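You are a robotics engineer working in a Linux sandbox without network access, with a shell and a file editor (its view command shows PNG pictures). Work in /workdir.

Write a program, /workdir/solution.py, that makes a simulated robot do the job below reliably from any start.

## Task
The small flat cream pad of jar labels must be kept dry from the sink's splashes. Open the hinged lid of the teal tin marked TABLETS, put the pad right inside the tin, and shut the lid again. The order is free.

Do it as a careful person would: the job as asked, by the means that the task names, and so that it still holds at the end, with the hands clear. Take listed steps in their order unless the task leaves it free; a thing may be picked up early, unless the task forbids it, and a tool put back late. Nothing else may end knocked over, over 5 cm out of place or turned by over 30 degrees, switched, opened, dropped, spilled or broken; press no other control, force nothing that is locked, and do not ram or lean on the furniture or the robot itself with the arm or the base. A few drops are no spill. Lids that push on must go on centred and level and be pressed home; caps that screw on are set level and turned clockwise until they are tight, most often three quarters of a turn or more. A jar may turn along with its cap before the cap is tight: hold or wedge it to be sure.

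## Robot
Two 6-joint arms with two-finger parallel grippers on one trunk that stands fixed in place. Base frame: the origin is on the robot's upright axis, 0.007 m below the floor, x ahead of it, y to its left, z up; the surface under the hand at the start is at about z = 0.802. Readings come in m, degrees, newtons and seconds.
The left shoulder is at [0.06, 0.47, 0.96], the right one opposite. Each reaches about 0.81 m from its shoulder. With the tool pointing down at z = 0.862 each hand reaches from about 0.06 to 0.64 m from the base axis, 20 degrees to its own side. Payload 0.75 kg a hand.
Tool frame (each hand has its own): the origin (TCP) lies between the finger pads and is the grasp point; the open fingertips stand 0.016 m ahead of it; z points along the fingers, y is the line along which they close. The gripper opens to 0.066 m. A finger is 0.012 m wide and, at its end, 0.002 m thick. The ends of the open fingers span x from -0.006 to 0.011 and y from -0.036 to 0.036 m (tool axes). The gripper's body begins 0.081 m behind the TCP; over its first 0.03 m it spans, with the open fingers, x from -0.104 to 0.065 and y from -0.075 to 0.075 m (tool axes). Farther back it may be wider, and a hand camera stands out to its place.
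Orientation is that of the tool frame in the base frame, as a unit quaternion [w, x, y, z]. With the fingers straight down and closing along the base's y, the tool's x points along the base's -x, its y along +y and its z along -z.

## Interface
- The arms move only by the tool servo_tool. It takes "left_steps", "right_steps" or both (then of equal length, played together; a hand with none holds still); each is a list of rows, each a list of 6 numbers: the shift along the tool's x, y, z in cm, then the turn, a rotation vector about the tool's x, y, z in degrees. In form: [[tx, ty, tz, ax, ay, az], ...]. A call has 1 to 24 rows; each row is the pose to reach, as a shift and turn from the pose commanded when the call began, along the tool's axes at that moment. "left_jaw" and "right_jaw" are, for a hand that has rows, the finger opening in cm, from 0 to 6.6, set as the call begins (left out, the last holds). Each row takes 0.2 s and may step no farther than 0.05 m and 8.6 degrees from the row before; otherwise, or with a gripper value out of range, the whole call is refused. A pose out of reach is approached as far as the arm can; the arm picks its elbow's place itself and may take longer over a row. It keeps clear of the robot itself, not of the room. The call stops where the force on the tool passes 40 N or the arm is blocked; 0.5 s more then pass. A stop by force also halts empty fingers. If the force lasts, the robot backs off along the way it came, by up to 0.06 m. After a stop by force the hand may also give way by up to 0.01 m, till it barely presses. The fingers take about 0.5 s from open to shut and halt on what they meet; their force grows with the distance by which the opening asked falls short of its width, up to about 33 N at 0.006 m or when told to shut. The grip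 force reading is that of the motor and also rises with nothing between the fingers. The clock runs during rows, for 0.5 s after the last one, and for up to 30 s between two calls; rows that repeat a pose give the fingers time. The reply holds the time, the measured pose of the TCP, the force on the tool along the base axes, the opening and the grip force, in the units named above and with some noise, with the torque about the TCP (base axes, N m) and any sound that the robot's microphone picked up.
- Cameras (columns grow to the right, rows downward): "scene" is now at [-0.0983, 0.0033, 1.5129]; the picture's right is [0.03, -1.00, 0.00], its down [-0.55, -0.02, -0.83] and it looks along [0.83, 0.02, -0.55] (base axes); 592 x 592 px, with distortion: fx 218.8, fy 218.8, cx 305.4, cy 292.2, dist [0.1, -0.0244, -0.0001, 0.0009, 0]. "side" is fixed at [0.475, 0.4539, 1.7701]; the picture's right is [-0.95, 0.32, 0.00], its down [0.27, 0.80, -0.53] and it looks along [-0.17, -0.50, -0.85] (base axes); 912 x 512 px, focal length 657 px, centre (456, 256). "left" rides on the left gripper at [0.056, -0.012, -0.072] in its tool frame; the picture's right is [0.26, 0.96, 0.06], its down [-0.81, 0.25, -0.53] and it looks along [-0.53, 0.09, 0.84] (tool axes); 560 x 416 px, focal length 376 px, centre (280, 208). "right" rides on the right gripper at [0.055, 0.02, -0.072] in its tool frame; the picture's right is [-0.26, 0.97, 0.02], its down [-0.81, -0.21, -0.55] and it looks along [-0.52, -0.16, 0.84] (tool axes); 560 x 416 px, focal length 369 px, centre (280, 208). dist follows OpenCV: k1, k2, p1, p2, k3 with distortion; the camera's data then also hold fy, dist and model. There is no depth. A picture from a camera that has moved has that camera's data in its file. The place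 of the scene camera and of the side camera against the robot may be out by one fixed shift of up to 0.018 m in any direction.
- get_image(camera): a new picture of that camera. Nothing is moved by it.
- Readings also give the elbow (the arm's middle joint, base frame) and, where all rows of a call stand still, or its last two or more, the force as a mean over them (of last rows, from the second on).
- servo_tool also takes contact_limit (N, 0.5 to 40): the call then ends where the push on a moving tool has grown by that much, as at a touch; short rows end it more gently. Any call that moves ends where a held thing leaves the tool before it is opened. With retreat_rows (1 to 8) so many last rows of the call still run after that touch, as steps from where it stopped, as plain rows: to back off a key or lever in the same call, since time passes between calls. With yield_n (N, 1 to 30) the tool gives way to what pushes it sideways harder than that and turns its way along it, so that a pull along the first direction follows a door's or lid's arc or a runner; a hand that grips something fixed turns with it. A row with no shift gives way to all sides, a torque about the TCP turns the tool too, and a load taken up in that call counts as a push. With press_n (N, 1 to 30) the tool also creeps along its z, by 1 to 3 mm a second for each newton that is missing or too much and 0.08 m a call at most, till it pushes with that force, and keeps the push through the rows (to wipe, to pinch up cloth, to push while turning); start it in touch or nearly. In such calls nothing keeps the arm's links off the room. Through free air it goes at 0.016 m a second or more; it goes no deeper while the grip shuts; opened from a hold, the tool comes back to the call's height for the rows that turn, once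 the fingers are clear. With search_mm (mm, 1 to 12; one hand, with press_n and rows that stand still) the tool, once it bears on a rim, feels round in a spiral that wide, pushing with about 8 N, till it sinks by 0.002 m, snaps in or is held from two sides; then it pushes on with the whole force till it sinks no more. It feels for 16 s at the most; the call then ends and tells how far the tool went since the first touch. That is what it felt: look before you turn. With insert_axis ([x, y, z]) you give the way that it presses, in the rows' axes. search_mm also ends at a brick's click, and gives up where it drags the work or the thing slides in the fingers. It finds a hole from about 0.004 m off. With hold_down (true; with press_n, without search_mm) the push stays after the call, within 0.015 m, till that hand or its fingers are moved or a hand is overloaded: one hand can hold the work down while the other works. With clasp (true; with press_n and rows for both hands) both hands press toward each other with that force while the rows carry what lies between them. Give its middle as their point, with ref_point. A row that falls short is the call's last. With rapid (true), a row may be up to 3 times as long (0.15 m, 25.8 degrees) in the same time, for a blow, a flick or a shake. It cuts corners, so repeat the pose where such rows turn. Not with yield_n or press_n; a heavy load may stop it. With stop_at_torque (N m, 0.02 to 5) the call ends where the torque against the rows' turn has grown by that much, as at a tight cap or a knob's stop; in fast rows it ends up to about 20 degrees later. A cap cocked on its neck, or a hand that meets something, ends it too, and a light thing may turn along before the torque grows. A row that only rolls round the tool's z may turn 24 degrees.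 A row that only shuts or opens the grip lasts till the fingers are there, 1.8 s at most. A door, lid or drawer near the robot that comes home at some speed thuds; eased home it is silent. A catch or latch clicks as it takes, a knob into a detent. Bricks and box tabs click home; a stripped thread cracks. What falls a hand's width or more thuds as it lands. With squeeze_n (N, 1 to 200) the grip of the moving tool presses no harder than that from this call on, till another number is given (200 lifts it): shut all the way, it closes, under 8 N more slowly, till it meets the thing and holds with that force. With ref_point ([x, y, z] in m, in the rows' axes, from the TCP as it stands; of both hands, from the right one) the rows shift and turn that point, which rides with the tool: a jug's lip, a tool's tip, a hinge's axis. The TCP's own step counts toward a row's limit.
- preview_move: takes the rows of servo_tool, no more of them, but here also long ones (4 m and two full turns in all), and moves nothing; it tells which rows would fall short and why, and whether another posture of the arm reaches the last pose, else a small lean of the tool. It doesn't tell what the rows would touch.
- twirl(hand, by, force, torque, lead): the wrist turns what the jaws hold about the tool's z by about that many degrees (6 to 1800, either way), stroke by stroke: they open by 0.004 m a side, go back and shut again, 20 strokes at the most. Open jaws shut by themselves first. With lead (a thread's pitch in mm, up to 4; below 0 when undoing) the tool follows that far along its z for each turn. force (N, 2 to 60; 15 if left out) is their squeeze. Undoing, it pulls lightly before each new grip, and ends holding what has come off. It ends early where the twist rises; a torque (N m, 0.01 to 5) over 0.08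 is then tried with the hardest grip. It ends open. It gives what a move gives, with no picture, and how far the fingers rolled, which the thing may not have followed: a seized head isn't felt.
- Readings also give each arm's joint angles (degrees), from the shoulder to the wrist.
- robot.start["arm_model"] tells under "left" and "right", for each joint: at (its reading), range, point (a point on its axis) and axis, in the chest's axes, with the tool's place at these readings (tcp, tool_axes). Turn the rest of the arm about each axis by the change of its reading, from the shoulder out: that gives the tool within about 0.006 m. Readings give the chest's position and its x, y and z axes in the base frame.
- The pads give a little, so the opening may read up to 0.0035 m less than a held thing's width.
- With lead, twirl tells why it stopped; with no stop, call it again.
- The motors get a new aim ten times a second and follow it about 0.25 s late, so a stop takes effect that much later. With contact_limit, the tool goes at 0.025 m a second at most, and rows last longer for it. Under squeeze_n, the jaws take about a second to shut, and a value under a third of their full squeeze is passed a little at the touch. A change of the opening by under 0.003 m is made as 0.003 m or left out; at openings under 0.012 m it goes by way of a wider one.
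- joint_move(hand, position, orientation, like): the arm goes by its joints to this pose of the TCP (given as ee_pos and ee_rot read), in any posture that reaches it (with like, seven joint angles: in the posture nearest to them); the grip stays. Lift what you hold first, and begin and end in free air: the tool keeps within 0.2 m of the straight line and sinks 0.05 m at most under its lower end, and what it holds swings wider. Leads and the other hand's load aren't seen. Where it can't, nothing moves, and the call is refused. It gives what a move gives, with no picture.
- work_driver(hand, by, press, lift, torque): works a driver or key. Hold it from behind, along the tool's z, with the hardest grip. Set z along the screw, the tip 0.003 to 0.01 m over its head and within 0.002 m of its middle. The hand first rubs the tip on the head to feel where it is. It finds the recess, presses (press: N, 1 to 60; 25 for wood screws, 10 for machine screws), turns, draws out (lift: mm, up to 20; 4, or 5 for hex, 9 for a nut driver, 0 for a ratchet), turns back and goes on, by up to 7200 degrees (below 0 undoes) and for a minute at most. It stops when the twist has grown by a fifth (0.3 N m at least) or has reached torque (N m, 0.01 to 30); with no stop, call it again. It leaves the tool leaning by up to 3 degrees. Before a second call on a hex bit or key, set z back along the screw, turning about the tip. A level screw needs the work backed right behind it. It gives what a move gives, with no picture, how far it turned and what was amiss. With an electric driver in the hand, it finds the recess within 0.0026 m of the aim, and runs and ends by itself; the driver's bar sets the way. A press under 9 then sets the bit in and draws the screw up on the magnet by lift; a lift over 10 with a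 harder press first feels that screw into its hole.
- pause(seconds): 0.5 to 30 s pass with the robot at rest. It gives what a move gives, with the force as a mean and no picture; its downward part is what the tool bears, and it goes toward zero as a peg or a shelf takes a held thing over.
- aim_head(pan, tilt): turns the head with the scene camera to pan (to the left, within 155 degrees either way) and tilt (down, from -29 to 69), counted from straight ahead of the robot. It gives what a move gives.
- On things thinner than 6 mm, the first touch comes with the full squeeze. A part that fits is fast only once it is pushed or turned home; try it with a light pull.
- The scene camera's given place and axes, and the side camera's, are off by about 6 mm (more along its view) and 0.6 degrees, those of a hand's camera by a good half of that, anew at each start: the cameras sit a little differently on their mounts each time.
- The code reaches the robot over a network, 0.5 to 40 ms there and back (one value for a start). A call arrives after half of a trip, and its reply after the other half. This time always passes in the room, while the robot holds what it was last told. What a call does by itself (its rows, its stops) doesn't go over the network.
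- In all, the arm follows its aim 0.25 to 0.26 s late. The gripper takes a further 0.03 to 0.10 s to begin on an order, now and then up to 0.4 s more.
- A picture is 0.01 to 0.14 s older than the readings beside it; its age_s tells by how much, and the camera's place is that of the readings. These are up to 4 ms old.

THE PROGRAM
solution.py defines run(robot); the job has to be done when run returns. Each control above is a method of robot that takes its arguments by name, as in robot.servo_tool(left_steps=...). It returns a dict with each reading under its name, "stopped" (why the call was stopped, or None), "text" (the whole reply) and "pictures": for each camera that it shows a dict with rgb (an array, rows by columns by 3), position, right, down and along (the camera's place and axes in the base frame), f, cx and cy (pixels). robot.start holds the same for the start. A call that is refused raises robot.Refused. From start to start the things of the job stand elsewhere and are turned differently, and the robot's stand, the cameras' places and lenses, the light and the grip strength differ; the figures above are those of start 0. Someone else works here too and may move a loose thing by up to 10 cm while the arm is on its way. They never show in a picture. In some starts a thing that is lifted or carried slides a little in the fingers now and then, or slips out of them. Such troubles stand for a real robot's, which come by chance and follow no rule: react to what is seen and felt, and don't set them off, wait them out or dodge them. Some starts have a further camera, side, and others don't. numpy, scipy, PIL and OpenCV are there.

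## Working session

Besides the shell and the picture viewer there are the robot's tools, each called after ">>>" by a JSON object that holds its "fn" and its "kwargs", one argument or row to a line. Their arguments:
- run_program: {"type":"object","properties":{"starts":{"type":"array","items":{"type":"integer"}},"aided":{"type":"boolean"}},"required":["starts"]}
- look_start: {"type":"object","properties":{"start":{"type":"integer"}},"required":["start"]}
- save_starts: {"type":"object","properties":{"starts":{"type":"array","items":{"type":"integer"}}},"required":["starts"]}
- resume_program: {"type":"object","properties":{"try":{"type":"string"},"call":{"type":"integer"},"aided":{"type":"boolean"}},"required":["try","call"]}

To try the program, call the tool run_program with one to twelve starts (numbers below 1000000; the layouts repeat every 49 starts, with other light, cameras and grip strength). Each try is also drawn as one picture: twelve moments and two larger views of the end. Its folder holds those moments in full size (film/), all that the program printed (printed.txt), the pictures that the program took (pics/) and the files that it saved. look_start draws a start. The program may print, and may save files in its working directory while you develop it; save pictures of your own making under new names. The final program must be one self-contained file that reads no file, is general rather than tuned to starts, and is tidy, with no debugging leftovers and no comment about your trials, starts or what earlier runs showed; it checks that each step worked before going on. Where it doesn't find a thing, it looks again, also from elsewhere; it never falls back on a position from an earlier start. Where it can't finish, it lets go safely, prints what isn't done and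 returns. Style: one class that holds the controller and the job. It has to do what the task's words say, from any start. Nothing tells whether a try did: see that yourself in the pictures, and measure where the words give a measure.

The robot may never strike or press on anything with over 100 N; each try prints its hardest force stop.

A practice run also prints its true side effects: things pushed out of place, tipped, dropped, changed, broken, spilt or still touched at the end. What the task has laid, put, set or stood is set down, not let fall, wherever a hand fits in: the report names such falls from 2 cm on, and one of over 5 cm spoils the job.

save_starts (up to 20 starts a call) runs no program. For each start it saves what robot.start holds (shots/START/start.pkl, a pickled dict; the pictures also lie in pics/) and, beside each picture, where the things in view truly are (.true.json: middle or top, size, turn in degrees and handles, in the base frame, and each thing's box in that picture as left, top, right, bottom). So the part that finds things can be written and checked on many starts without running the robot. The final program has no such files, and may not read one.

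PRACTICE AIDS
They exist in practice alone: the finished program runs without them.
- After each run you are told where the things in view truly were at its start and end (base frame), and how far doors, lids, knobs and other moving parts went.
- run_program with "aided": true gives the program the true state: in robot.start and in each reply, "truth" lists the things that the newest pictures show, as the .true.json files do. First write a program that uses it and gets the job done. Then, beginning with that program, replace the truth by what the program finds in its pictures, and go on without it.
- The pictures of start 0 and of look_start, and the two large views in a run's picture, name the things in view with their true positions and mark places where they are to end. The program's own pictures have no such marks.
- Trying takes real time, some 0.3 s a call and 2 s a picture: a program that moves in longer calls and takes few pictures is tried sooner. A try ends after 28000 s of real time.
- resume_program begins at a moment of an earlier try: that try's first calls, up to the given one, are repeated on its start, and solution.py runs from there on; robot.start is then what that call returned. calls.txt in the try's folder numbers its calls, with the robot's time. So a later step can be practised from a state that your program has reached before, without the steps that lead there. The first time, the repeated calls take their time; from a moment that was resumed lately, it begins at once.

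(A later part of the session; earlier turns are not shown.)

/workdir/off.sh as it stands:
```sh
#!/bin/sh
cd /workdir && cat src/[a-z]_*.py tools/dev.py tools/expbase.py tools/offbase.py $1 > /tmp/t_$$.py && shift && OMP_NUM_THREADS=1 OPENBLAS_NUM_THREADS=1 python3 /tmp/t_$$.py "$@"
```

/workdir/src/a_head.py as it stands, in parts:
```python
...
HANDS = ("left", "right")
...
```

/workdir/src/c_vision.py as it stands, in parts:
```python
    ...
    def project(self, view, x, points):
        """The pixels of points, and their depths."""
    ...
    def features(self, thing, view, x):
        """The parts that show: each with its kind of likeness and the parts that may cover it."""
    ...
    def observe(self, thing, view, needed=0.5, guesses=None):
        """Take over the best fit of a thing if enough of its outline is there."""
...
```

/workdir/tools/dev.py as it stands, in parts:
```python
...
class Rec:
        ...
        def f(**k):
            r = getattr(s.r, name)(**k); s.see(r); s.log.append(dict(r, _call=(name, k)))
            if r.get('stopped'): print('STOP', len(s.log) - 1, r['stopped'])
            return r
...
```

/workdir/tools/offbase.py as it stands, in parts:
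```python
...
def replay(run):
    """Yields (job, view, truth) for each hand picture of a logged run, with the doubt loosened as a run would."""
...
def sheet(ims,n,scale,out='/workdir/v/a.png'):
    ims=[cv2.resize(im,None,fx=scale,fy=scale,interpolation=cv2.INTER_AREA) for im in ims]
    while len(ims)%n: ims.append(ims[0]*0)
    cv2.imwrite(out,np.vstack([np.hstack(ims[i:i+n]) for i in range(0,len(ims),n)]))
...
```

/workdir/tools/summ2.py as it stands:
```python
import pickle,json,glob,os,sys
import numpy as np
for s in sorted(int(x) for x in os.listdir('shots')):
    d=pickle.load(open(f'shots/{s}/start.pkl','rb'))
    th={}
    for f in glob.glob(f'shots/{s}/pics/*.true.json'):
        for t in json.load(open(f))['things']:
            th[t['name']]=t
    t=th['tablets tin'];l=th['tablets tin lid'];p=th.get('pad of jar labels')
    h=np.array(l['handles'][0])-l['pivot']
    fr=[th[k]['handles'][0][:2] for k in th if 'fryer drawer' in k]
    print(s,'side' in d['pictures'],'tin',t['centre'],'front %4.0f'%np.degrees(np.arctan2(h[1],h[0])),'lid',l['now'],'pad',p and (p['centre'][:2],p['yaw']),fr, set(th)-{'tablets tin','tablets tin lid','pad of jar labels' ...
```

```bash
cd /workdir && cat src/d_plan.py src/e_lid.py tools/dev.py tools/expbase.py e.py tools/offbase.py
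```

```text
    # ---------------------------------------------------------------- planning

    def room(self):
        """The counter, the sink, the space left to the tap, and the fryer with its two handles."""
        return [block(self.frame("fryer"), low, high) for low, high in ROOM]

    def tin_body(self):
        half = np.array([TIN_DEPTH, TIN_WIDTH]) / 2
        return block(self.frame("tin"), (*-half, 0), (*half, TIN_HEIGHT))

    def tin_lid(self, angle):
        """The lid and its tab at an angle."""
        lid, half = self.lid_frame(angle), TIN_WIDTH / 2 + 0.001
        return [block(lid, (0, -half, -0.0005), (LID_EDGE, half, LID_THICKNESS)),
                block(lid, (LID_EDGE, -TAB_WIDTH / 2, 0.001), (TAB_END, TAB_WIDTH / 2, LID_THICKNESS))]

    @staticmethod
    def clearance(balls, boxes):
        centres, radii = balls
        return np.min([(gap(centres, box) - radii).min(-1) for box in boxes], 0)

    def margin(self, hand, q, jaw, boxes=(), other=None):
        """How far joint paths (trials by poses) keep from the joints' limits and from all things."""
        margin = 0.1 * ease(q).min(1) - 0.1 * (np.abs(np.diff(q, axis=1)) > np.pi / 2).any((1, 2))
        other = self.joints(OTHER[hand]) if other is None else other
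        usable = margin > 0
        balls = arm_balls(hand, q[usable], jaw)
        free = np.minimum(self.clearance(balls, [*self.room(), *boxes]),
                          apart(balls, arm_balls(OTHER[hand], other, JAW_OPEN)) - 0.015)
        margin[usable] = np.minimum(margin[usable], free.min(1))
        margin[~usable] -= 0.05
        return margin

    @staticmethod
    def comfort(q):
        """A small bonus for a bent elbow and wrist, where the arm is stiffer and feels better."""
        return 0.005 * (np.minimum(q[..., 2] - 75 * DEG, 0) + 2 * np.minimum(q[..., 4] - 30 * DEG, 0)).min(1)

    def best(self, rate, low, high, count=1500):
        """Search a range of parameters for the best rated ones."""
        low, high = np.array(low, float), np.array(high, float)
        trials = self.random.uniform(low, high, (count, len(low)))
        for spread in (0.15, 0.08, 0.05, 0.03, 0.015, None):
            scores = rate(trials)
            order = np.argsort(-scores)[:12]
            if spread is None:
                return scores[order[0]], trials[order[0]]
            children = np.repeat(trials[order], 20, 0)
            children += spread * (high - low) * self.random.normal(size=children.shape)
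            trials = np.vstack([trials[order], children.clip(low, high)])

    # ---------------------------------------------------------------- the lid

    def hooking(self, p, angle=0.0, inset=0.0):
        """Tools whose lower finger touches the lid's underside at the tab."""
        flip, heading, slope, roll, reach = np.moveaxis(p, -1, 0)
        flip = np.copysign(1, flip)
        lid = self.lid_frame(angle)
        tip = (shift(reach - inset) @ turn(1, angle)
               @ pointing(np.pi + heading, np.pi / 2 - slope, flip * np.pi / 2 + roll)
               @ shift(*-FINGER[0].mean(0) * [1, 0, 1]))
        mirror = np.stack(np.broadcast_arrays(1, -flip, 1), -1)[..., None, :]
        x, y, z = np.moveaxis(carry(tip, FINGER_BALLS[:, :3] * mirror), -1, 0)
        covered = x < np.where(np.abs(y) < TAB_WIDTH / 2 + 0.002, TAB_END + 0.002, LID_EDGE)
        drop = np.where(covered & (np.abs(y) < TIN_WIDTH / 2), z, 0).max(-1)
        return lid @ shift(z=0.001 - drop) @ tip @ shift(y=flip * JAW_OPEN / 2)

    def plan_hook(self, hand):
        def rate(p):
            tool = self.hooking(p)
            q = inverse(hand, np.stack([tool @ shift(z=-0.05), shift(z=-0.006) @ tool, self.hooking(p, 15 * DEG)], 1))
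            rubbing = self.clearance(arm_balls(hand, q[:, 1], JAW_OPEN), [self.tin_body()])
            lean = np.arccos(np.abs(tool[:, 2, 1]))
            return (np.minimum(self.margin(hand, q, JAW_OPEN), 0.01) + self.comfort(q)
                    + 3 * np.minimum(rubbing - 0.001, 0) - 0.5 * (p[:, 4] - LID_EDGE) - 0.02 * lean ** 2)

        return self.best(rate, [-1, -1.6, 0, -0.6, LID_EDGE + 0.001], [1, 1.6, 0.8, 0.6, LID_EDGE + 0.008], 600)

    @staticmethod
    def lever(p, twist):
        """Tools twisted about the lower fingertip's foremost corner, and how far they rise under the tab."""
        flip, sense, heading, slope, roll, across = np.moveaxis(p, -1, 0)
        flip, sense = np.copysign(1, flip), np.copysign(1, sense)
        tool = turn(0, sense * twist) @ pointing(np.pi + heading, np.pi / 2 - slope, flip * np.pi / 2 + roll)
        mirror = np.stack(np.broadcast_arrays(1, -flip, 1), -1)[..., None, :]
        pad = carry(tool, (FINGER_PAD + [0, JAW_OPEN / 2, 0]) * mirror)
        corner = np.take_along_axis(pad, pad[..., :1].argmin(-2)[..., None], -2)
        x, y, z = np.moveaxis(pad - corner, -1, 0)
        covered = (x < TAB_END - LID_EDGE + 0.001) & (np.abs(y + across[..., None]) < TAB_WIDTH / 2)
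        return (shift(y=across) @ shift(*np.moveaxis(-corner[..., 0, :], -1, 0)) @ tool,
                np.where(covered, z, -0.01).max(-1))

    def prying(self, p, twist=0.0):
        """Tools whose lower finger lies under the tab, with its tip on the front wall."""
        height = HINGE[2] + 0.001 - self.lever(p, 0)[1]
        return self.frame("tin") @ shift(TIN_DEPTH / 2, 0, height) @ self.lever(p, twist)[0]

    def plan_pry(self, hand):
        def rate(p):
            tool = self.prying(p)
            q = inverse(hand, np.stack([tool @ shift(z=-0.05), shift(z=-0.006) @ tool, self.prying(p, TWIST)], 1))
            rubbing = self.clearance(arm_balls(hand, q[:, 1], JAW_OPEN), [self.tin_body()])
            low, high = self.lever(p, 0)[1], self.lever(p, TWIST)[1]
            return (np.minimum(self.margin(hand, q, JAW_OPEN), 0.01) + self.comfort(q)
                    + 3 * np.minimum(rubbing, 0) + 3 * np.minimum(high - low - 0.005, 0)
                    - 0.5 * np.abs(low - 0.004) - 0.2 * np.abs(p[:, 5]))

        return self.best(rate, [-1, -1, -1.25, 0, -0.5, -0.012], [1, 1, 1.25, 0.7, 0.5, 0.012], 800)

    def holding(self, p):
        """Tools with one fingertip on the lid by the hinge and the other finger behind the tin."""
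        across, heading, tilt, roll, jaw = np.moveaxis(p, -1, 0)
        tool = pointing(heading, tilt, roll)
        ahead = np.copysign(1, tool[..., 0, 1] + tool[..., 2, 1])
        finger = carry(shift(y=jaw / 2), FINGER_BALLS[:, :3])
        front, rear = (carry(tool, finger * np.stack(np.broadcast_arrays(1, side, 1), -1)[..., None, :])
                       for side in (ahead, -ahead))
        foot, hook = (np.take_along_axis(points, points[..., 2:].argmin(-2)[..., None], -2)[..., 0, :]
                      for points in (front, rear))
        edge = np.where(rear[..., 2] < foot[..., 2:] + 0.001, rear[..., 0], -0.1).max(-1)
        corner = np.stack([edge, (foot + hook)[..., 1] / 2, foot[..., 2]], -1)
        return (self.lid_frame(0) @ shift(0.001, across, LID_THICKNESS) @ shift(*np.moveaxis(-corner, -1, 0))
                @ tool, foot - corner, hook - corner)

    def plan_hold(self, hand, other):
        def rate(p):
            tool, foot, hook = self.holding(p)
            q = inverse(hand, shift(z=np.array([0, 0.05])) @ tool[:, None])
            margin = self.margin(hand, q, 0.03, other=other)
            fit = (np.abs(foot[:, 0] - 0.011) + np.abs(hook[:, 2] + 0.011)
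                   + 0.3 * np.abs(hook[:, 0]) + 0.1 * np.abs(hook[:, 1]))
            return np.minimum(margin, 0.012) + 2 * self.comfort(q) - 0.1 * np.abs(p[:, 0]) - fit

        return self.best(rate, [-0.035, -2.4, 0, -np.pi, 0.012], [0.035, 2.4, 1.2, np.pi, 0.04])



import pickle, time
np.set_printoptions(precision=4, suppress=True, linewidth=170)
class Rec:
    def __init__(s, robot):
        s.r = robot; s.start = robot.start; s.log = [robot.start]; s.Refused = robot.Refused; s.truth = {}; s.see(robot.start)
    def see(s, r):
        for t in (r.get('truth') or []):
            if isinstance(t, dict): s.truth[t['name']] = t
    def __getattr__(s, name):
        def f(**k):
            r = getattr(s.r, name)(**k); s.see(r); s.log.append(dict(r, _call=(name, k)))
            if r.get('stopped'): print('STOP', len(s.log) - 1, r['stopped'])
            return r
        return f
    def tin(s):
        t = s.truth['tablets tin']; l = s.truth['tablets tin lid']
        return np.array([*t['centre'][:2], np.radians(t['yaw'] - 90), np.radians(l['now']), t['foot_top_z'][0]])
    def pad(s):
        t = s.truth['pad of jar labels']; return np.array([*t['centre'][:2], np.radians(t['yaw'])])
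def draw(job, d):
    thing, view, x, points, found, miss, clarity = d
    im = (255 * (view['rgb'][:, :, ::-1] / 255.) ** .7).astype('u1').copy(); k = 1; o = np.zeros(2)
    if view['camera'] == 'scene':
        k = 1 if thing == 'fryer' else 4; o = points.mean(0) - np.array([280, 208]) / k
        im = cv2.warpAffine(im, np.array([[k, 0, -k * o[0]], [0, k, -k * o[1]]]), (560, 416), flags=cv2.INTER_CUBIC)
    for X in job.parts(thing, view, x)[:3]:
        cv2.polylines(im, [cv2.convexHull(((job.project(view, x, X)[0].clip(-4000, 4000) - o) * k * 16).astype('i4'))], True, (0, 0, 255), 1, cv2.LINE_AA, 4)
    for q, m, c in zip((found - o) * k, miss, clarity):
        if c > 0: cv2.circle(im, tuple(q.round().astype(int)), 1, (0, 255, 0) if abs(m) < 1.6 else (255, 0, 255), -1)
    return im
def note(job, what, *a):
    n = len(job.robot.log) - 1
    if what == 'observe':
        thing, cam, share, x, shares = a; d = job.dbg.get(x.tobytes()); job.dbg = {}
        s = f'{n} {thing}/{cam} {shares}'
        if thing == 'fingers': s += ' mount %s' % np.round(x[MOUNT[cam]][:3] * 1000, 1)
        else:
            s += ' at %.3f %.3f %.0f z0 %.3f lid %.1f' % (*x[PLACE[thing]][:2], x[PLACE[thing]][2] / DEG, x[COUNTER], x[LID] / DEG)
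            if cam in HANDS and d:
                rel = lambda x: (np.linalg.inv(job.frame(thing, x)) @ job.view_tool(d[1], x))[:3, 3]
                s += ' rel %s' % np.round((rel(x) - rel(job.x)) * 1000)
        job.last = s; job.im = d and draw(job, d)
        if not hasattr(job, 'offline'):
            open('fits.txt', 'a').write(s + '\n')
            if d: cv2.imwrite(f'fit_{n:03d}_{thing}_{cam}.jpg', job.im)
    elif not hasattr(job, 'offline'): open('fits.txt', 'a').write(' '.join(map(str, (n, what, *a))) + '\n')
LabelsIntoTin.note = note
def begin(robot):
    rec=Rec(robot); job=LabelsIntoTin(rec)
    for h in HANDS:
        job.observe('fingers',dict(robot.start['pictures'][h],camera=h,joints=job.read_joints(h),jaw=job.jaw(h)),.4)
    for h in HANDS:
        job.line(h,shift(.25,.45*SIDE[h],1.16)@pointing(0,0),.035)
    rec.aim_head(pan=5,tilt=45); v=job.take('scene')
    t=rec.tin(); job.x[PLACE['tin']]=t[:3]; job.x[LID]=t[3]; job.x[COUNTER]=t[4]; job.forget(np.r_[PLACE['tin'],LID,COUNTER],[.002,.002,.02,.02,.001])
    job.x[PLACE['pad']]=rec.pad(); job.forget(PLACE['pad'],[.002,.002,.02])
    return rec,job
def show(rec,job,h,tag):
    job.take('scene'); t=rec.truth['tablets tin']; r=job.reading
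    print(len(rec.log)-1,tag,'tin',t['centre'],t['yaw'],t.get('tilt'),'lid',rec.truth['tablets tin lid']['now'],'F',r[h+'_force'],r.get('sound') or '')
def jm(job,h,T): 
    q=inverse(h,T); return job.drive({h:[q]})
def jac(h,q):
    T=forward(h,q); J=[]
    for j in range(6):
        U=forward(h,q+1e-6*np.eye(6)[j]); J.append(np.r_[(U-T)[:3,3],Rotation.from_matrix(U[:3,:3]@T[:3,:3].T).as_rotvec()]/1e-6)
    return np.array(J).T
def fryer_truth(rec,job):
    a,b=(rec.truth.get(n+' fryer dial') for n in ('left','right'))
    if not (a or b): a=dict(centre=[.68,.17])
    a=np.array(a['centre'][:2]) if a else np.array(b['centre'][:2])+[0,.175]; b=np.array(b['centre'][:2]) if b else a-[0,.175]; d=a-b
    job.x[PLACE['fryer']]=[*(a+b)/2,np.arctan2(d[1],d[0])-np.pi/2]
def run(robot):
    rec,job=begin(robot); fryer_truth(rec,job)
    try:
        res=[]
        for h in HANDS:
            sc,p=job.plan_pry(h); q=inverse(h,job.prying(p)); s2,p2=job.plan_hold(OTHER[h],q); res.append((min(sc,s2),h,p,p2))
        sc,h,p,p2=max(res,key=lambda r:r[0]); g=OTHER[h]; print('%.3f'%sc,h,p)
        n=job.frame('tin')[:3,0]; F=job.frame('tin')[:3,:3].T; flip=np.sign(p[0])
        hook=lambda a=0,back=0,up=0: shift(z=up)@job.prying(p,a*DEG)@shift(z=-back)
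        hold=lambda up=0,back=0: shift(*(up*UP-back*n))@job.holding(p2)[0]
        assert jm(job,g,hold(.05,.02)); job.observe('tin',job.take(g),.35)
        assert jm(job,h,hook(back=.05,up=.04)); job.observe('tin',job.take(h),.35)
        job.line(h,hook(back=.04,up=-.006)); job.observe('tin',job.take(h),.35)
        job.line(g,hold(.02,.02)); job.observe('tin',job.take(g),.35)
        job.line(h,hook(up=-.006,back=.004))
        job.line(g,hold(.008,.008),jaws={g:p2[4]}); job.line(g,hold(-.003,-.003),.004,free=False)
        def rep(i):
            job.take(h); t=rec.truth['tablets tin']; I=lambda v: ','.join('%.0f'%a for a in v)
            print(i,'hook',I(F@(job.tool(h)-hook(i[2]))[:3,3]*1000),'F',I(F@job.reading[h+'_force']),'hold',I(F@(job.tool(g)-hold())[:3,3]*1000),'F',I(F@job.reading[g+'_force']),'tin',I(F@(t['centre']-job.frame('tin')[:3,3])*1000),t['yaw'],t.get('tilt'),'lid',rec.truth['tablets tin lid']['now'])
        for k in (.5,.8,1):
            T=hold(); d=F@(job.tool(g)-T)[:3,3]; d[1]=0; q=inverse(g,shift(*F.T@d)@T)
            job.drive({g:[q+deflection(q,np.array([0,0,.012]),k*(13*n-18*UP))]},.005,free=False)
            if np.linalg.norm(job.reading[g+'_force'])>28: break
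        for f,up,a in ((0,4,0),(16,4,0),(16,4,7),(16,4,14),(16,4,20),(16,12,20),(16,22,20)):
            q=inverse(h,hook(a,.003*(f==0),up/1000)); assert job.drive({h:[q+deflection(q,np.array([0,-flip*.033,.016]),-f*n)]},.006,free=False); rep((f,up,a))
            if rec.truth['tablets tin lid']['now']>2: break
        job.line(h,hook(back=.04)); job.line(g,hold(.03,.03)); job.line(g,hold(.03,.03))
    finally: pickle.dump(rec.log,open('log.pkl','wb'))
import glob,sys,os
exec(open('/workdir/tools/truth.py').read())
class Fake:
    Refused=Exception
    def __init__(s,st): s.start=st; s.log=[0]
def from_truth(s):
    st=pickle.load(open(f'/workdir/shots/{s}/start.pkl','rb')); th=truth(s); t=tin_of(th)
    job=LabelsIntoTin(Fake(st))
    job.x[PLACE['tin']]=t[[0,1,3]]; job.x[LID]=t[4]; job.x[COUNTER]=t[2]
    p=th['pad of jar labels']; job.x[PLACE['pad']]=[*p['centre'][:2],np.radians(p['yaw'])]
    class R: truth=th
    fryer_truth(R,job)
    return job
def replay(run):
    """Yields (job, view, truth) for each hand picture of a logged run, with the doubt loosened as a run would."""
    L=pickle.load(open(f'/workdir/runs/{run}/log.pkl','rb')); rec=Rec(Fake(L[0])); job=LabelsIntoTin(rec)
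    for h in HANDS: job.observe('fingers',dict(L[0]['pictures'][h],camera=h,joints=job.read_joints(h),jaw=job.jaw(h)),.4)
    first=True
    for i,r in enumerate(L[1:],1):
        rec.see(r); n,k=r['_call']
        if n=='get_image':
            c=k['camera']
            if first:
                first=False; t=rec.tin(); job.x[PLACE['tin']]=t[:3]; job.x[LID]=t[3]; job.x[COUNTER]=t[4]; job.forget(np.r_[PLACE['tin'],LID,COUNTER],[.002,.002,.02,.02,.001]); job.x[PLACE['pad']]=rec.pad(); fryer_truth(rec,job)
            v=dict(r['pictures'][c],camera=c)
            if c in HANDS: v.update(joints=job.read_joints(c),jaw=job.jaw(c))
            yield i,job,v,rec
        elif 'left_ee_pos' in r:
            old={h:job.tool(h) for h in HANDS}; job.reading=r
            for h in HANDS:
                m,t=distance(old[h],job.tool(h))
                if m>.001: job.loosen(OFFSETS[h],JOINT_DRIFT*np.sqrt(min(m+.2*t+.01,.5)))
def sheet(ims,n,scale,out='/workdir/v/a.png'):
    ims=[cv2.resize(im,None,fx=scale,fy=scale,interpolation=cv2.INTER_AREA) for im in ims]
    while len(ims)%n: ims.append(ims[0]*0)
    cv2.imwrite(out,np.vstack([np.hstack(ims[i:i+n]) for i in range(0,len(ims),n)]))
LabelsIntoTin.offline=True
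```

```bash
cd /workdir && ls runs | tr '\n' ' '; du -sh runs; python3 tools/summ2.py; cat /tmp/o.py; cat /tmp/f.py; df -h /workdir | tail -1
```

```text
004_start4 005_start13 005_start4 005_start40 005_start7 006_start1 006_start10 006_start3 006_start40 006_start8 007_start14 007_start27 007_start34 008_start37 009_start11 009_start15 009_start17 010_start37 011_start11 011_start37 012_start13 012_start2 013_start13 013_start2 014_start37 015_start37 016_start2 016_start37 017_start2 017_start37 017_start43 018_start24 018_start37 018_start43 019_start111 019_start13 019_start62 020_start13 021_start13 021_start2 021_start37 022_start10 022_start2 022_start22 022_start37 023_start10 023_start37 024_start2 024_start24 024_start37 1.1G	runs
0 True tin [0.441, 0.045, 0.942] front   25 lid 12.1 pad ([0.339, 0.244], 99.0) [[0.502, 0.269], [0.513, 0.094]] 
1 True tin [0.448, -0.071, 0.929] front   33 lid -0.0 pad ([0.53, 0.151], -88.0) [] 
2 True tin [0.373, 0.052, 0.937] front  -71 lid -0.0 pad ([0.382, 0.239], -98.0) [[0.474, 0.263], [0.487, 0.088]] 
3 True tin [0.468, -0.055, 0.934] front -108 lid 9.2 pad ([0.479, 0.232], 6.0) [] 
4 True tin [0.511, -0.038, 0.933] front  167 lid -0.0 pad ([0.471, 0.234], 108.0) [] 
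5 True tin [0.49, -0.15, 0.944] front    0 lid 14.1 pad ([0.5, 0.191], -69.0) [] 
6 True tin [0.454, 0.043, 0.932] front   21 lid -0.0 pad ([0.489, 0.196], -87.0) [[0.543, 0.123]] 
7 True tin [0.43, -0.069, 0.933] front  -77 lid 10.7 pad ([0.422, 0.088], 11.0) [] 
8 True tin [0.516, -0.066, 0.94] front  -36 lid -0.0 pad ([0.524, 0.116], -106.0) [] 
9 True tin [0.473, -0.035, 0.935] front  100 lid -0.0 pad ([0.453, 0.09], -21.0) [[0.509, 0.228]] 
10 True tin [0.49, -0.016, 0.93] front   93 lid -0.0 pad ([0.391, 0.134], 28.0) [] 
11 True tin [0.447, -0.018, 0.925] front  169 lid -0.0 pad ([0.451, 0.171], -103.0) [[0.504, 0.242], [0.503, 0.067]] 
12 True tin [0.463, 0.053, 0.928] front   94 lid 0.0 pad ([0.395, 0.199], -67.0) [[0.568, 0.261], [0.57, 0.086]] 
13 True tin [0.416, -0.04, 0.932] front   82 lid -0.0 pad ([0.415, 0.239], 21.0) [] 
14 True tin [0.476, 0.005, 0.931] front  -66 lid -0.0 pad ([0.562, 0.2], 171.0) [] 
15 True tin [0.366, -0.022, 0.932] front -172 lid 8.5 pad ([0.368, 0.159], 175.0) [[0.49, 0.045], [0.485, 0.22]] 
16 True tin [0.482, 0.064, 0.934] front  126 lid 0.0 pad ([0.484, 0.274], -179.0) [[0.567, 0.13], [0.557, 0.305]] 
17 True tin [0.419, -0.018, 0.925] front -169 lid 14.5 pad ([0.421, 0.242], 123.0) [[0.495, 0.204], [0.492, 0.029]] 
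18 True tin [0.347, 0.005, 0.94] front    2 lid 13.9 pad ([0.354, 0.302], 91.0) [[0.46, 0.264], [0.477, 0.09]] 
19 True tin [0.491, 0.019, 0.928] front  161 lid 11.5 pad ([0.4, 0.183], -90.0) [[0.448, 0.238], [0.556, 0.101]] 
20 True tin [0.466, -0.044, 0.942] front -113 lid -0.0 pad ([0.551, 0.076], -39.0) [] 
21 True tin [0.385, -0.004, 0.942] front  133 lid 12.8 pad ([0.459, 0.118], 107.0) [[0.512, 0.19], [0.508, 0.015]] 
22 True tin [0.43, 0.066, 0.941] front  -82 lid -0.0 pad ([0.422, 0.223], -79.0) [[0.499, 0.162], [0.484, 0.336]] 
23 True tin [0.389, -0.003, 0.932] front   92 lid 10.5 pad ([0.385, 0.211], -15.0) [[0.516, 0.219], [0.516, 0.044]] 
24 True tin [0.43, 0.061, 0.929] front  153 lid -0.0 pad ([0.323, 0.265], 10.0) [[0.499, 0.318], [0.51, 0.144]] 
25 True tin [0.396, 0.044, 0.929] front -138 lid -0.0 pad ([0.394, 0.271], 159.0) [[0.513, 0.28], [0.523, 0.105]] 
26 True tin [0.384, 0.06, 0.929] front  154 lid 0.0 pad ([0.354, 0.299], -131.0) [[0.486, 0.242], [0.486, 0.067]] 
27 True tin [0.528, -0.09, 0.943] front  -19 lid -0.0 pad ([0.497, 0.12], 154.0) [] 
28 True tin [0.488, -0.033, 0.939] front   71 lid -0.0 pad ([0.476, 0.164], 168.0) [] 
29 True tin [0.362, 0.067, 0.934] front  -83 lid -0.0 pad ([0.439, 0.32], -46.0) [[0.46, 0.298], [0.478, 0.124]] 
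30 True tin [0.372, -0.086, 0.937] front    7 lid 8.2 pad ([0.416, 0.078], 52.0) [[0.493, -0.047]] 
31 True tin [0.431, 0.092, 0.926] front  109 lid -0.0 pad ([0.39, 0.334], -54.0) [[0.495, 0.323], [0.515, 0.149]] 
32 True tin [0.409, 0.03, 0.935] front  113 lid 14.7 pad ([0.408, 0.168], 147.0) [[0.526, 0.284], [0.547, 0.11]] 
33 True tin [0.431, 0.013, 0.927] front  166 lid 15.0 pad ([0.427, 0.175], 109.0) [] 
34 True tin [0.534, -0.007, 0.931] front -100 lid 0.0 pad ([0.449, 0.193], -72.0) [] 
35 True tin [0.469, 0.027, 0.94] front -150 lid 16.5 pad ([0.408, 0.257], 154.0) [[0.518, 0.29], [0.538, 0.116]] 
36 True tin [0.393, 0.034, 0.934] front  -90 lid 7.7 pad ([0.405, 0.268], -48.0) [[0.517, 0.216], [0.51, 0.041]] 
37 True tin [0.394, -0.035, 0.942] front -178 lid -0.0 pad ([0.374, 0.172], 18.0) [[0.503, 0.223]] 
38 True tin [0.537, -0.029, 0.937] front  131 lid 14.2 pad ([0.433, 0.03], 55.0) [[0.435, 0.21]] 
39 True tin [0.448, -0.019, 0.926] front  173 lid 15.0 pad ([0.471, 0.137], -72.0) [] 
40 True tin [0.518, -0.073, 0.931] front -175 lid 11.9 pad ([0.448, 0.148], -22.0) [] 
41 True tin [0.448, -0.012, 0.93] front   78 lid 10.5 pad ([0.5, 0.103], 151.0) [] 
42 True tin [0.516, 0.046, 0.926] front -155 lid -0.0 pad ([0.54, 0.267], -117.0) [] 
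43 True tin [0.414, -0.042, 0.926] front -137 lid 0.0 pad ([0.422, 0.123], -107.0) [[0.549, -0.001]] 
44 True tin [0.466, -0.004, 0.93] front -115 lid -0.0 pad ([0.415, 0.16], -62.0) [] 
45 True tin [0.477, -0.002, 0.943] front -152 lid 6.1 pad ([0.54, 0.207], 47.0) [] 
46 True tin [0.472, 0.049, 0.942] front   98 lid -0.0 pad ([0.436, 0.262], 170.0) [[0.51, 0.147], [0.498, 0.321]] 
47 True tin [0.451, -0.089, 0.928] front  -35 lid -0.0 pad ([0.423, 0.13], -8.0) [[0.53, 0.163], [0.529, -0.012]] 
48 True tin [0.384, 0.138, 0.933] front -162 lid -0.0 pad ([0.353, 0.354], -53.0) [[0.518, 0.336]] 
import time
for s in range(49):
    job=from_truth(s); job.joints=lambda h: inverse(h,shift(.25,.45*SIDE[h],1.16)@pointing(0,0))
    if job.x[LID]>.02: continue
    res=[];t0=time.time()
    for h in HANDS:
        sc,p=job.plan_hook(h); q=inverse(h,job.hooking(p)); s2,p2=job.plan_hold(OTHER[h],q); res.append((min(sc,s2)+.1*(sc+s2),sc,s2,h,p,p2))
    _,sc,s2,h,p,p2=max(res,key=lambda r:r[0]); T,foot,hook=job.holding(p2)
    print(s,'%4.0f'%((job.x[34]/DEG+180)%360-180),h[0],'%.0f %.0f'%(sc*1e3,s2*1e3),(p[1:4]/DEG).round(),(inverse(h,job.hooking(p))[[2,4]]/DEG).round(),'hold',(p2[[0,4]]*1e3).round(),(p2[1:3]/DEG).round(),(foot[0]*1e3).round(),(hook*1e3).round(),(inverse(OTHER[h],T)[[2,4]]/DEG).round())
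print(time.time()-t0)
seen=set(); ims=[]
wrap=lambda a:(a/DEG+180)%360-180
for d in sorted(glob.glob('/workdir/runs/0*'))[::-1]:
    run=d.split('/')[-1]; s=int(run.split('start')[1])
    if s in seen or not os.path.exists(d+'/log.pkl'): continue
    try:
      for i,job,v,rec in replay(run):
        if v['camera']=='scene': break
    except Exception as e: continue
    if v['camera']!='scene': continue
    seen.add(s); t=job.x.copy(); job.x[COUNTER]=.91; job.forget(COUNTER,.01); t0=time.time(); out=''
    for n in ('fryer','tin','pad'):
        getattr(job,'find_'+n)(v); e=job.x[PLACE[n]]-t[PLACE[n]]
        out+=' | %s %s %.0f'%(job.last.split('scene ')[1].split(' at')[0],(e[:2]*1000).round(),wrap(e[2]))
        if n=='fryer': ims.append(job.im)
    print(s,out,'lid %.0f/%.0f dz %.0f'%(job.x[LID]/DEG,t[LID]/DEG,1000*(job.x[COUNTER]-t[COUNTER])),'%.1fs'%(time.time()-t0))
sheet(ims[:2],2,1)
/dev/vda        252G  2.8G   79G   4% /
```

```bash
cd /workdir && cat > /tmp/g.py <<'E'
ims=[]
for run in sys.argv[1:]:
    k=0
    for i,job,v,rec in replay(run):
        if v['camera'] in HANDS:
            t0=time.time(); job.observe('tin',v,.35); print(run,job.last,'%.1f'%(time.time()-t0)); k+=1
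            if job.im is not None: ims.append(job.im)
            if k==4: break
sheet(ims,4,.7)
E
./off.sh /tmp/g.py 024_start2 024_start37 024_start24
```

```text
024_start2 0 tin/left [0.59, 0.55, 0.64, 0.54] at 0.372 0.052 -70 z0 0.912 lid -0.3 rel [ 0.  3. 10.] 0.2
024_start2 0 tin/right [0.74, 0.74, 0.74, 0.74] at 0.372 0.051 -70 z0 0.912 lid -0.3 rel [-10.  -5. -12.] 0.2
024_start2 0 tin/right [0.72, 0.72, 0.72, 0.72] at 0.372 0.051 -70 z0 0.912 lid -0.1 rel [1. 1. 2.] 0.2
024_start2 0 tin/left [0.63, 0.63, 0.62, 0.63] at 0.372 0.051 -70 z0 0.911 lid -0.1 rel [-1.  1.  0.] 0.2
024_start37 0 tin/right [0.51, 0.51, 0.51, 0.51] at 0.394 -0.035 -178 z0 0.917 lid -0.3 rel [ 2. -1. -8.] 0.3
024_start37 0 tin/left [0.93] at 0.394 -0.035 -179 z0 0.917 lid 0.2 rel [10.  8.  5.] 0.1
024_start37 0 tin/left [0.86] at 0.394 -0.035 -179 z0 0.917 lid 0.5 rel [ 1. -2.  0.] 0.1
024_start37 0 tin/right [0.52, 0.51, 0.5, 0.5] at 0.395 -0.035 -179 z0 0.917 lid 0.4 rel [-0. -1.  0.] 0.2
024_start24 0 tin/right [0.97] at 0.430 0.061 -207 z0 0.904 lid -0.1 rel [ 1. -1.  2.] 0.1
024_start24 0 tin/left [0.88] at 0.430 0.061 -207 z0 0.904 lid -0.0 rel [ 3. -8. -2.] 0.1
024_start24 0 tin/left [0.87] at 0.430 0.061 -207 z0 0.904 lid -0.1 rel [ 1.  1. -1.] 0.1
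024_start24 0 tin/right [0.94] at 0.430 0.061 -207 z0 0.904 lid -0.1 rel [-1.  1.  0.] 0.1
```

View /workdir/v/a.png

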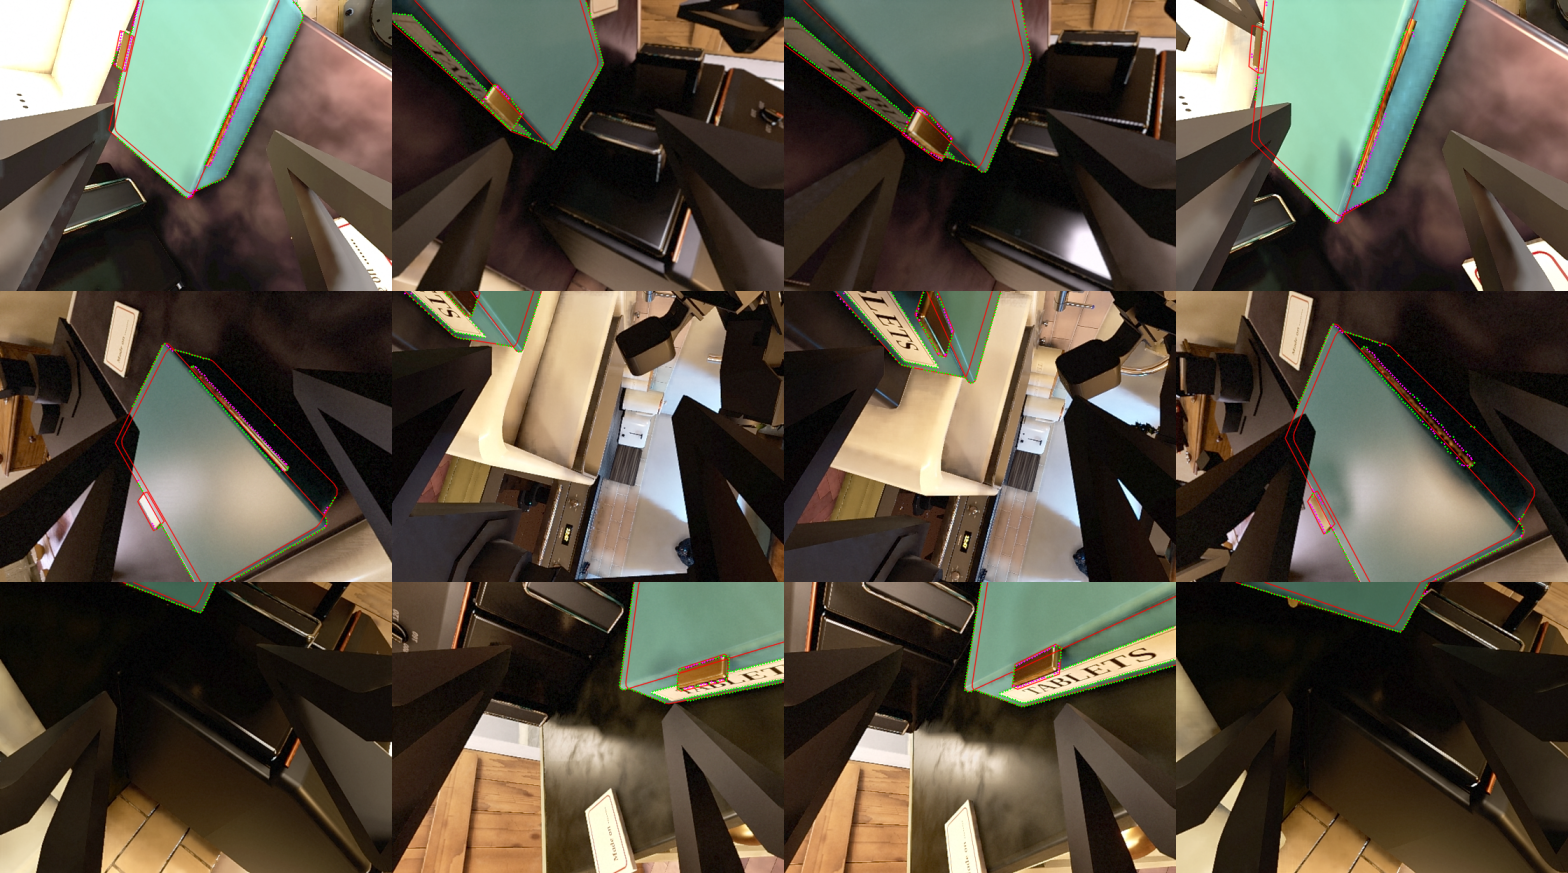

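```bash
cd /workdir && cat > /tmp/g2.py <<'E'
ims=[]
for run in sys.argv[1:]:
    k=0
    for i,job,v,rec in replay(run):
        if v['camera'] in HANDS:
            job.observe('tin',v,.35); k+=1
            parts=job.parts('tin',v,job.x); fe=[f[0] for f in job.features('tin',v,job.x)]
            j=4 if 4 in fe else 2
            px=job.project(v,job.x,parts[j])[0]; c=px.mean(0) if j==2 else px[px[:,1].argmax()]-[0,25]
            if k>2 and 0<c[1]<416:
                K=5; o=c-np.array([250,250])/K
                im=(255*(v['rgb'][:,:,::-1]/255.)**.6).astype('u1')
                im=cv2.warpAffine(im,np.array([[K,0,-K*o[0]],[0,K,-K*o[1]]]),(500,500),flags=cv2.INTER_CUBIC)
                for X in (parts[1],parts[j]): cv2.polylines(im,[cv2.convexHull(((job.project(v,job.x,X)[0]-o)*K*16).astype('i4'))],True,(0,0,255),1,cv2.LINE_AA,4)
                ims.append(im)
            if k==4: break
sheet(ims,3,.8)
E
./off.sh /tmp/g2.py 024_start2 024_start37 024_start24
```

```text
(no output)
```

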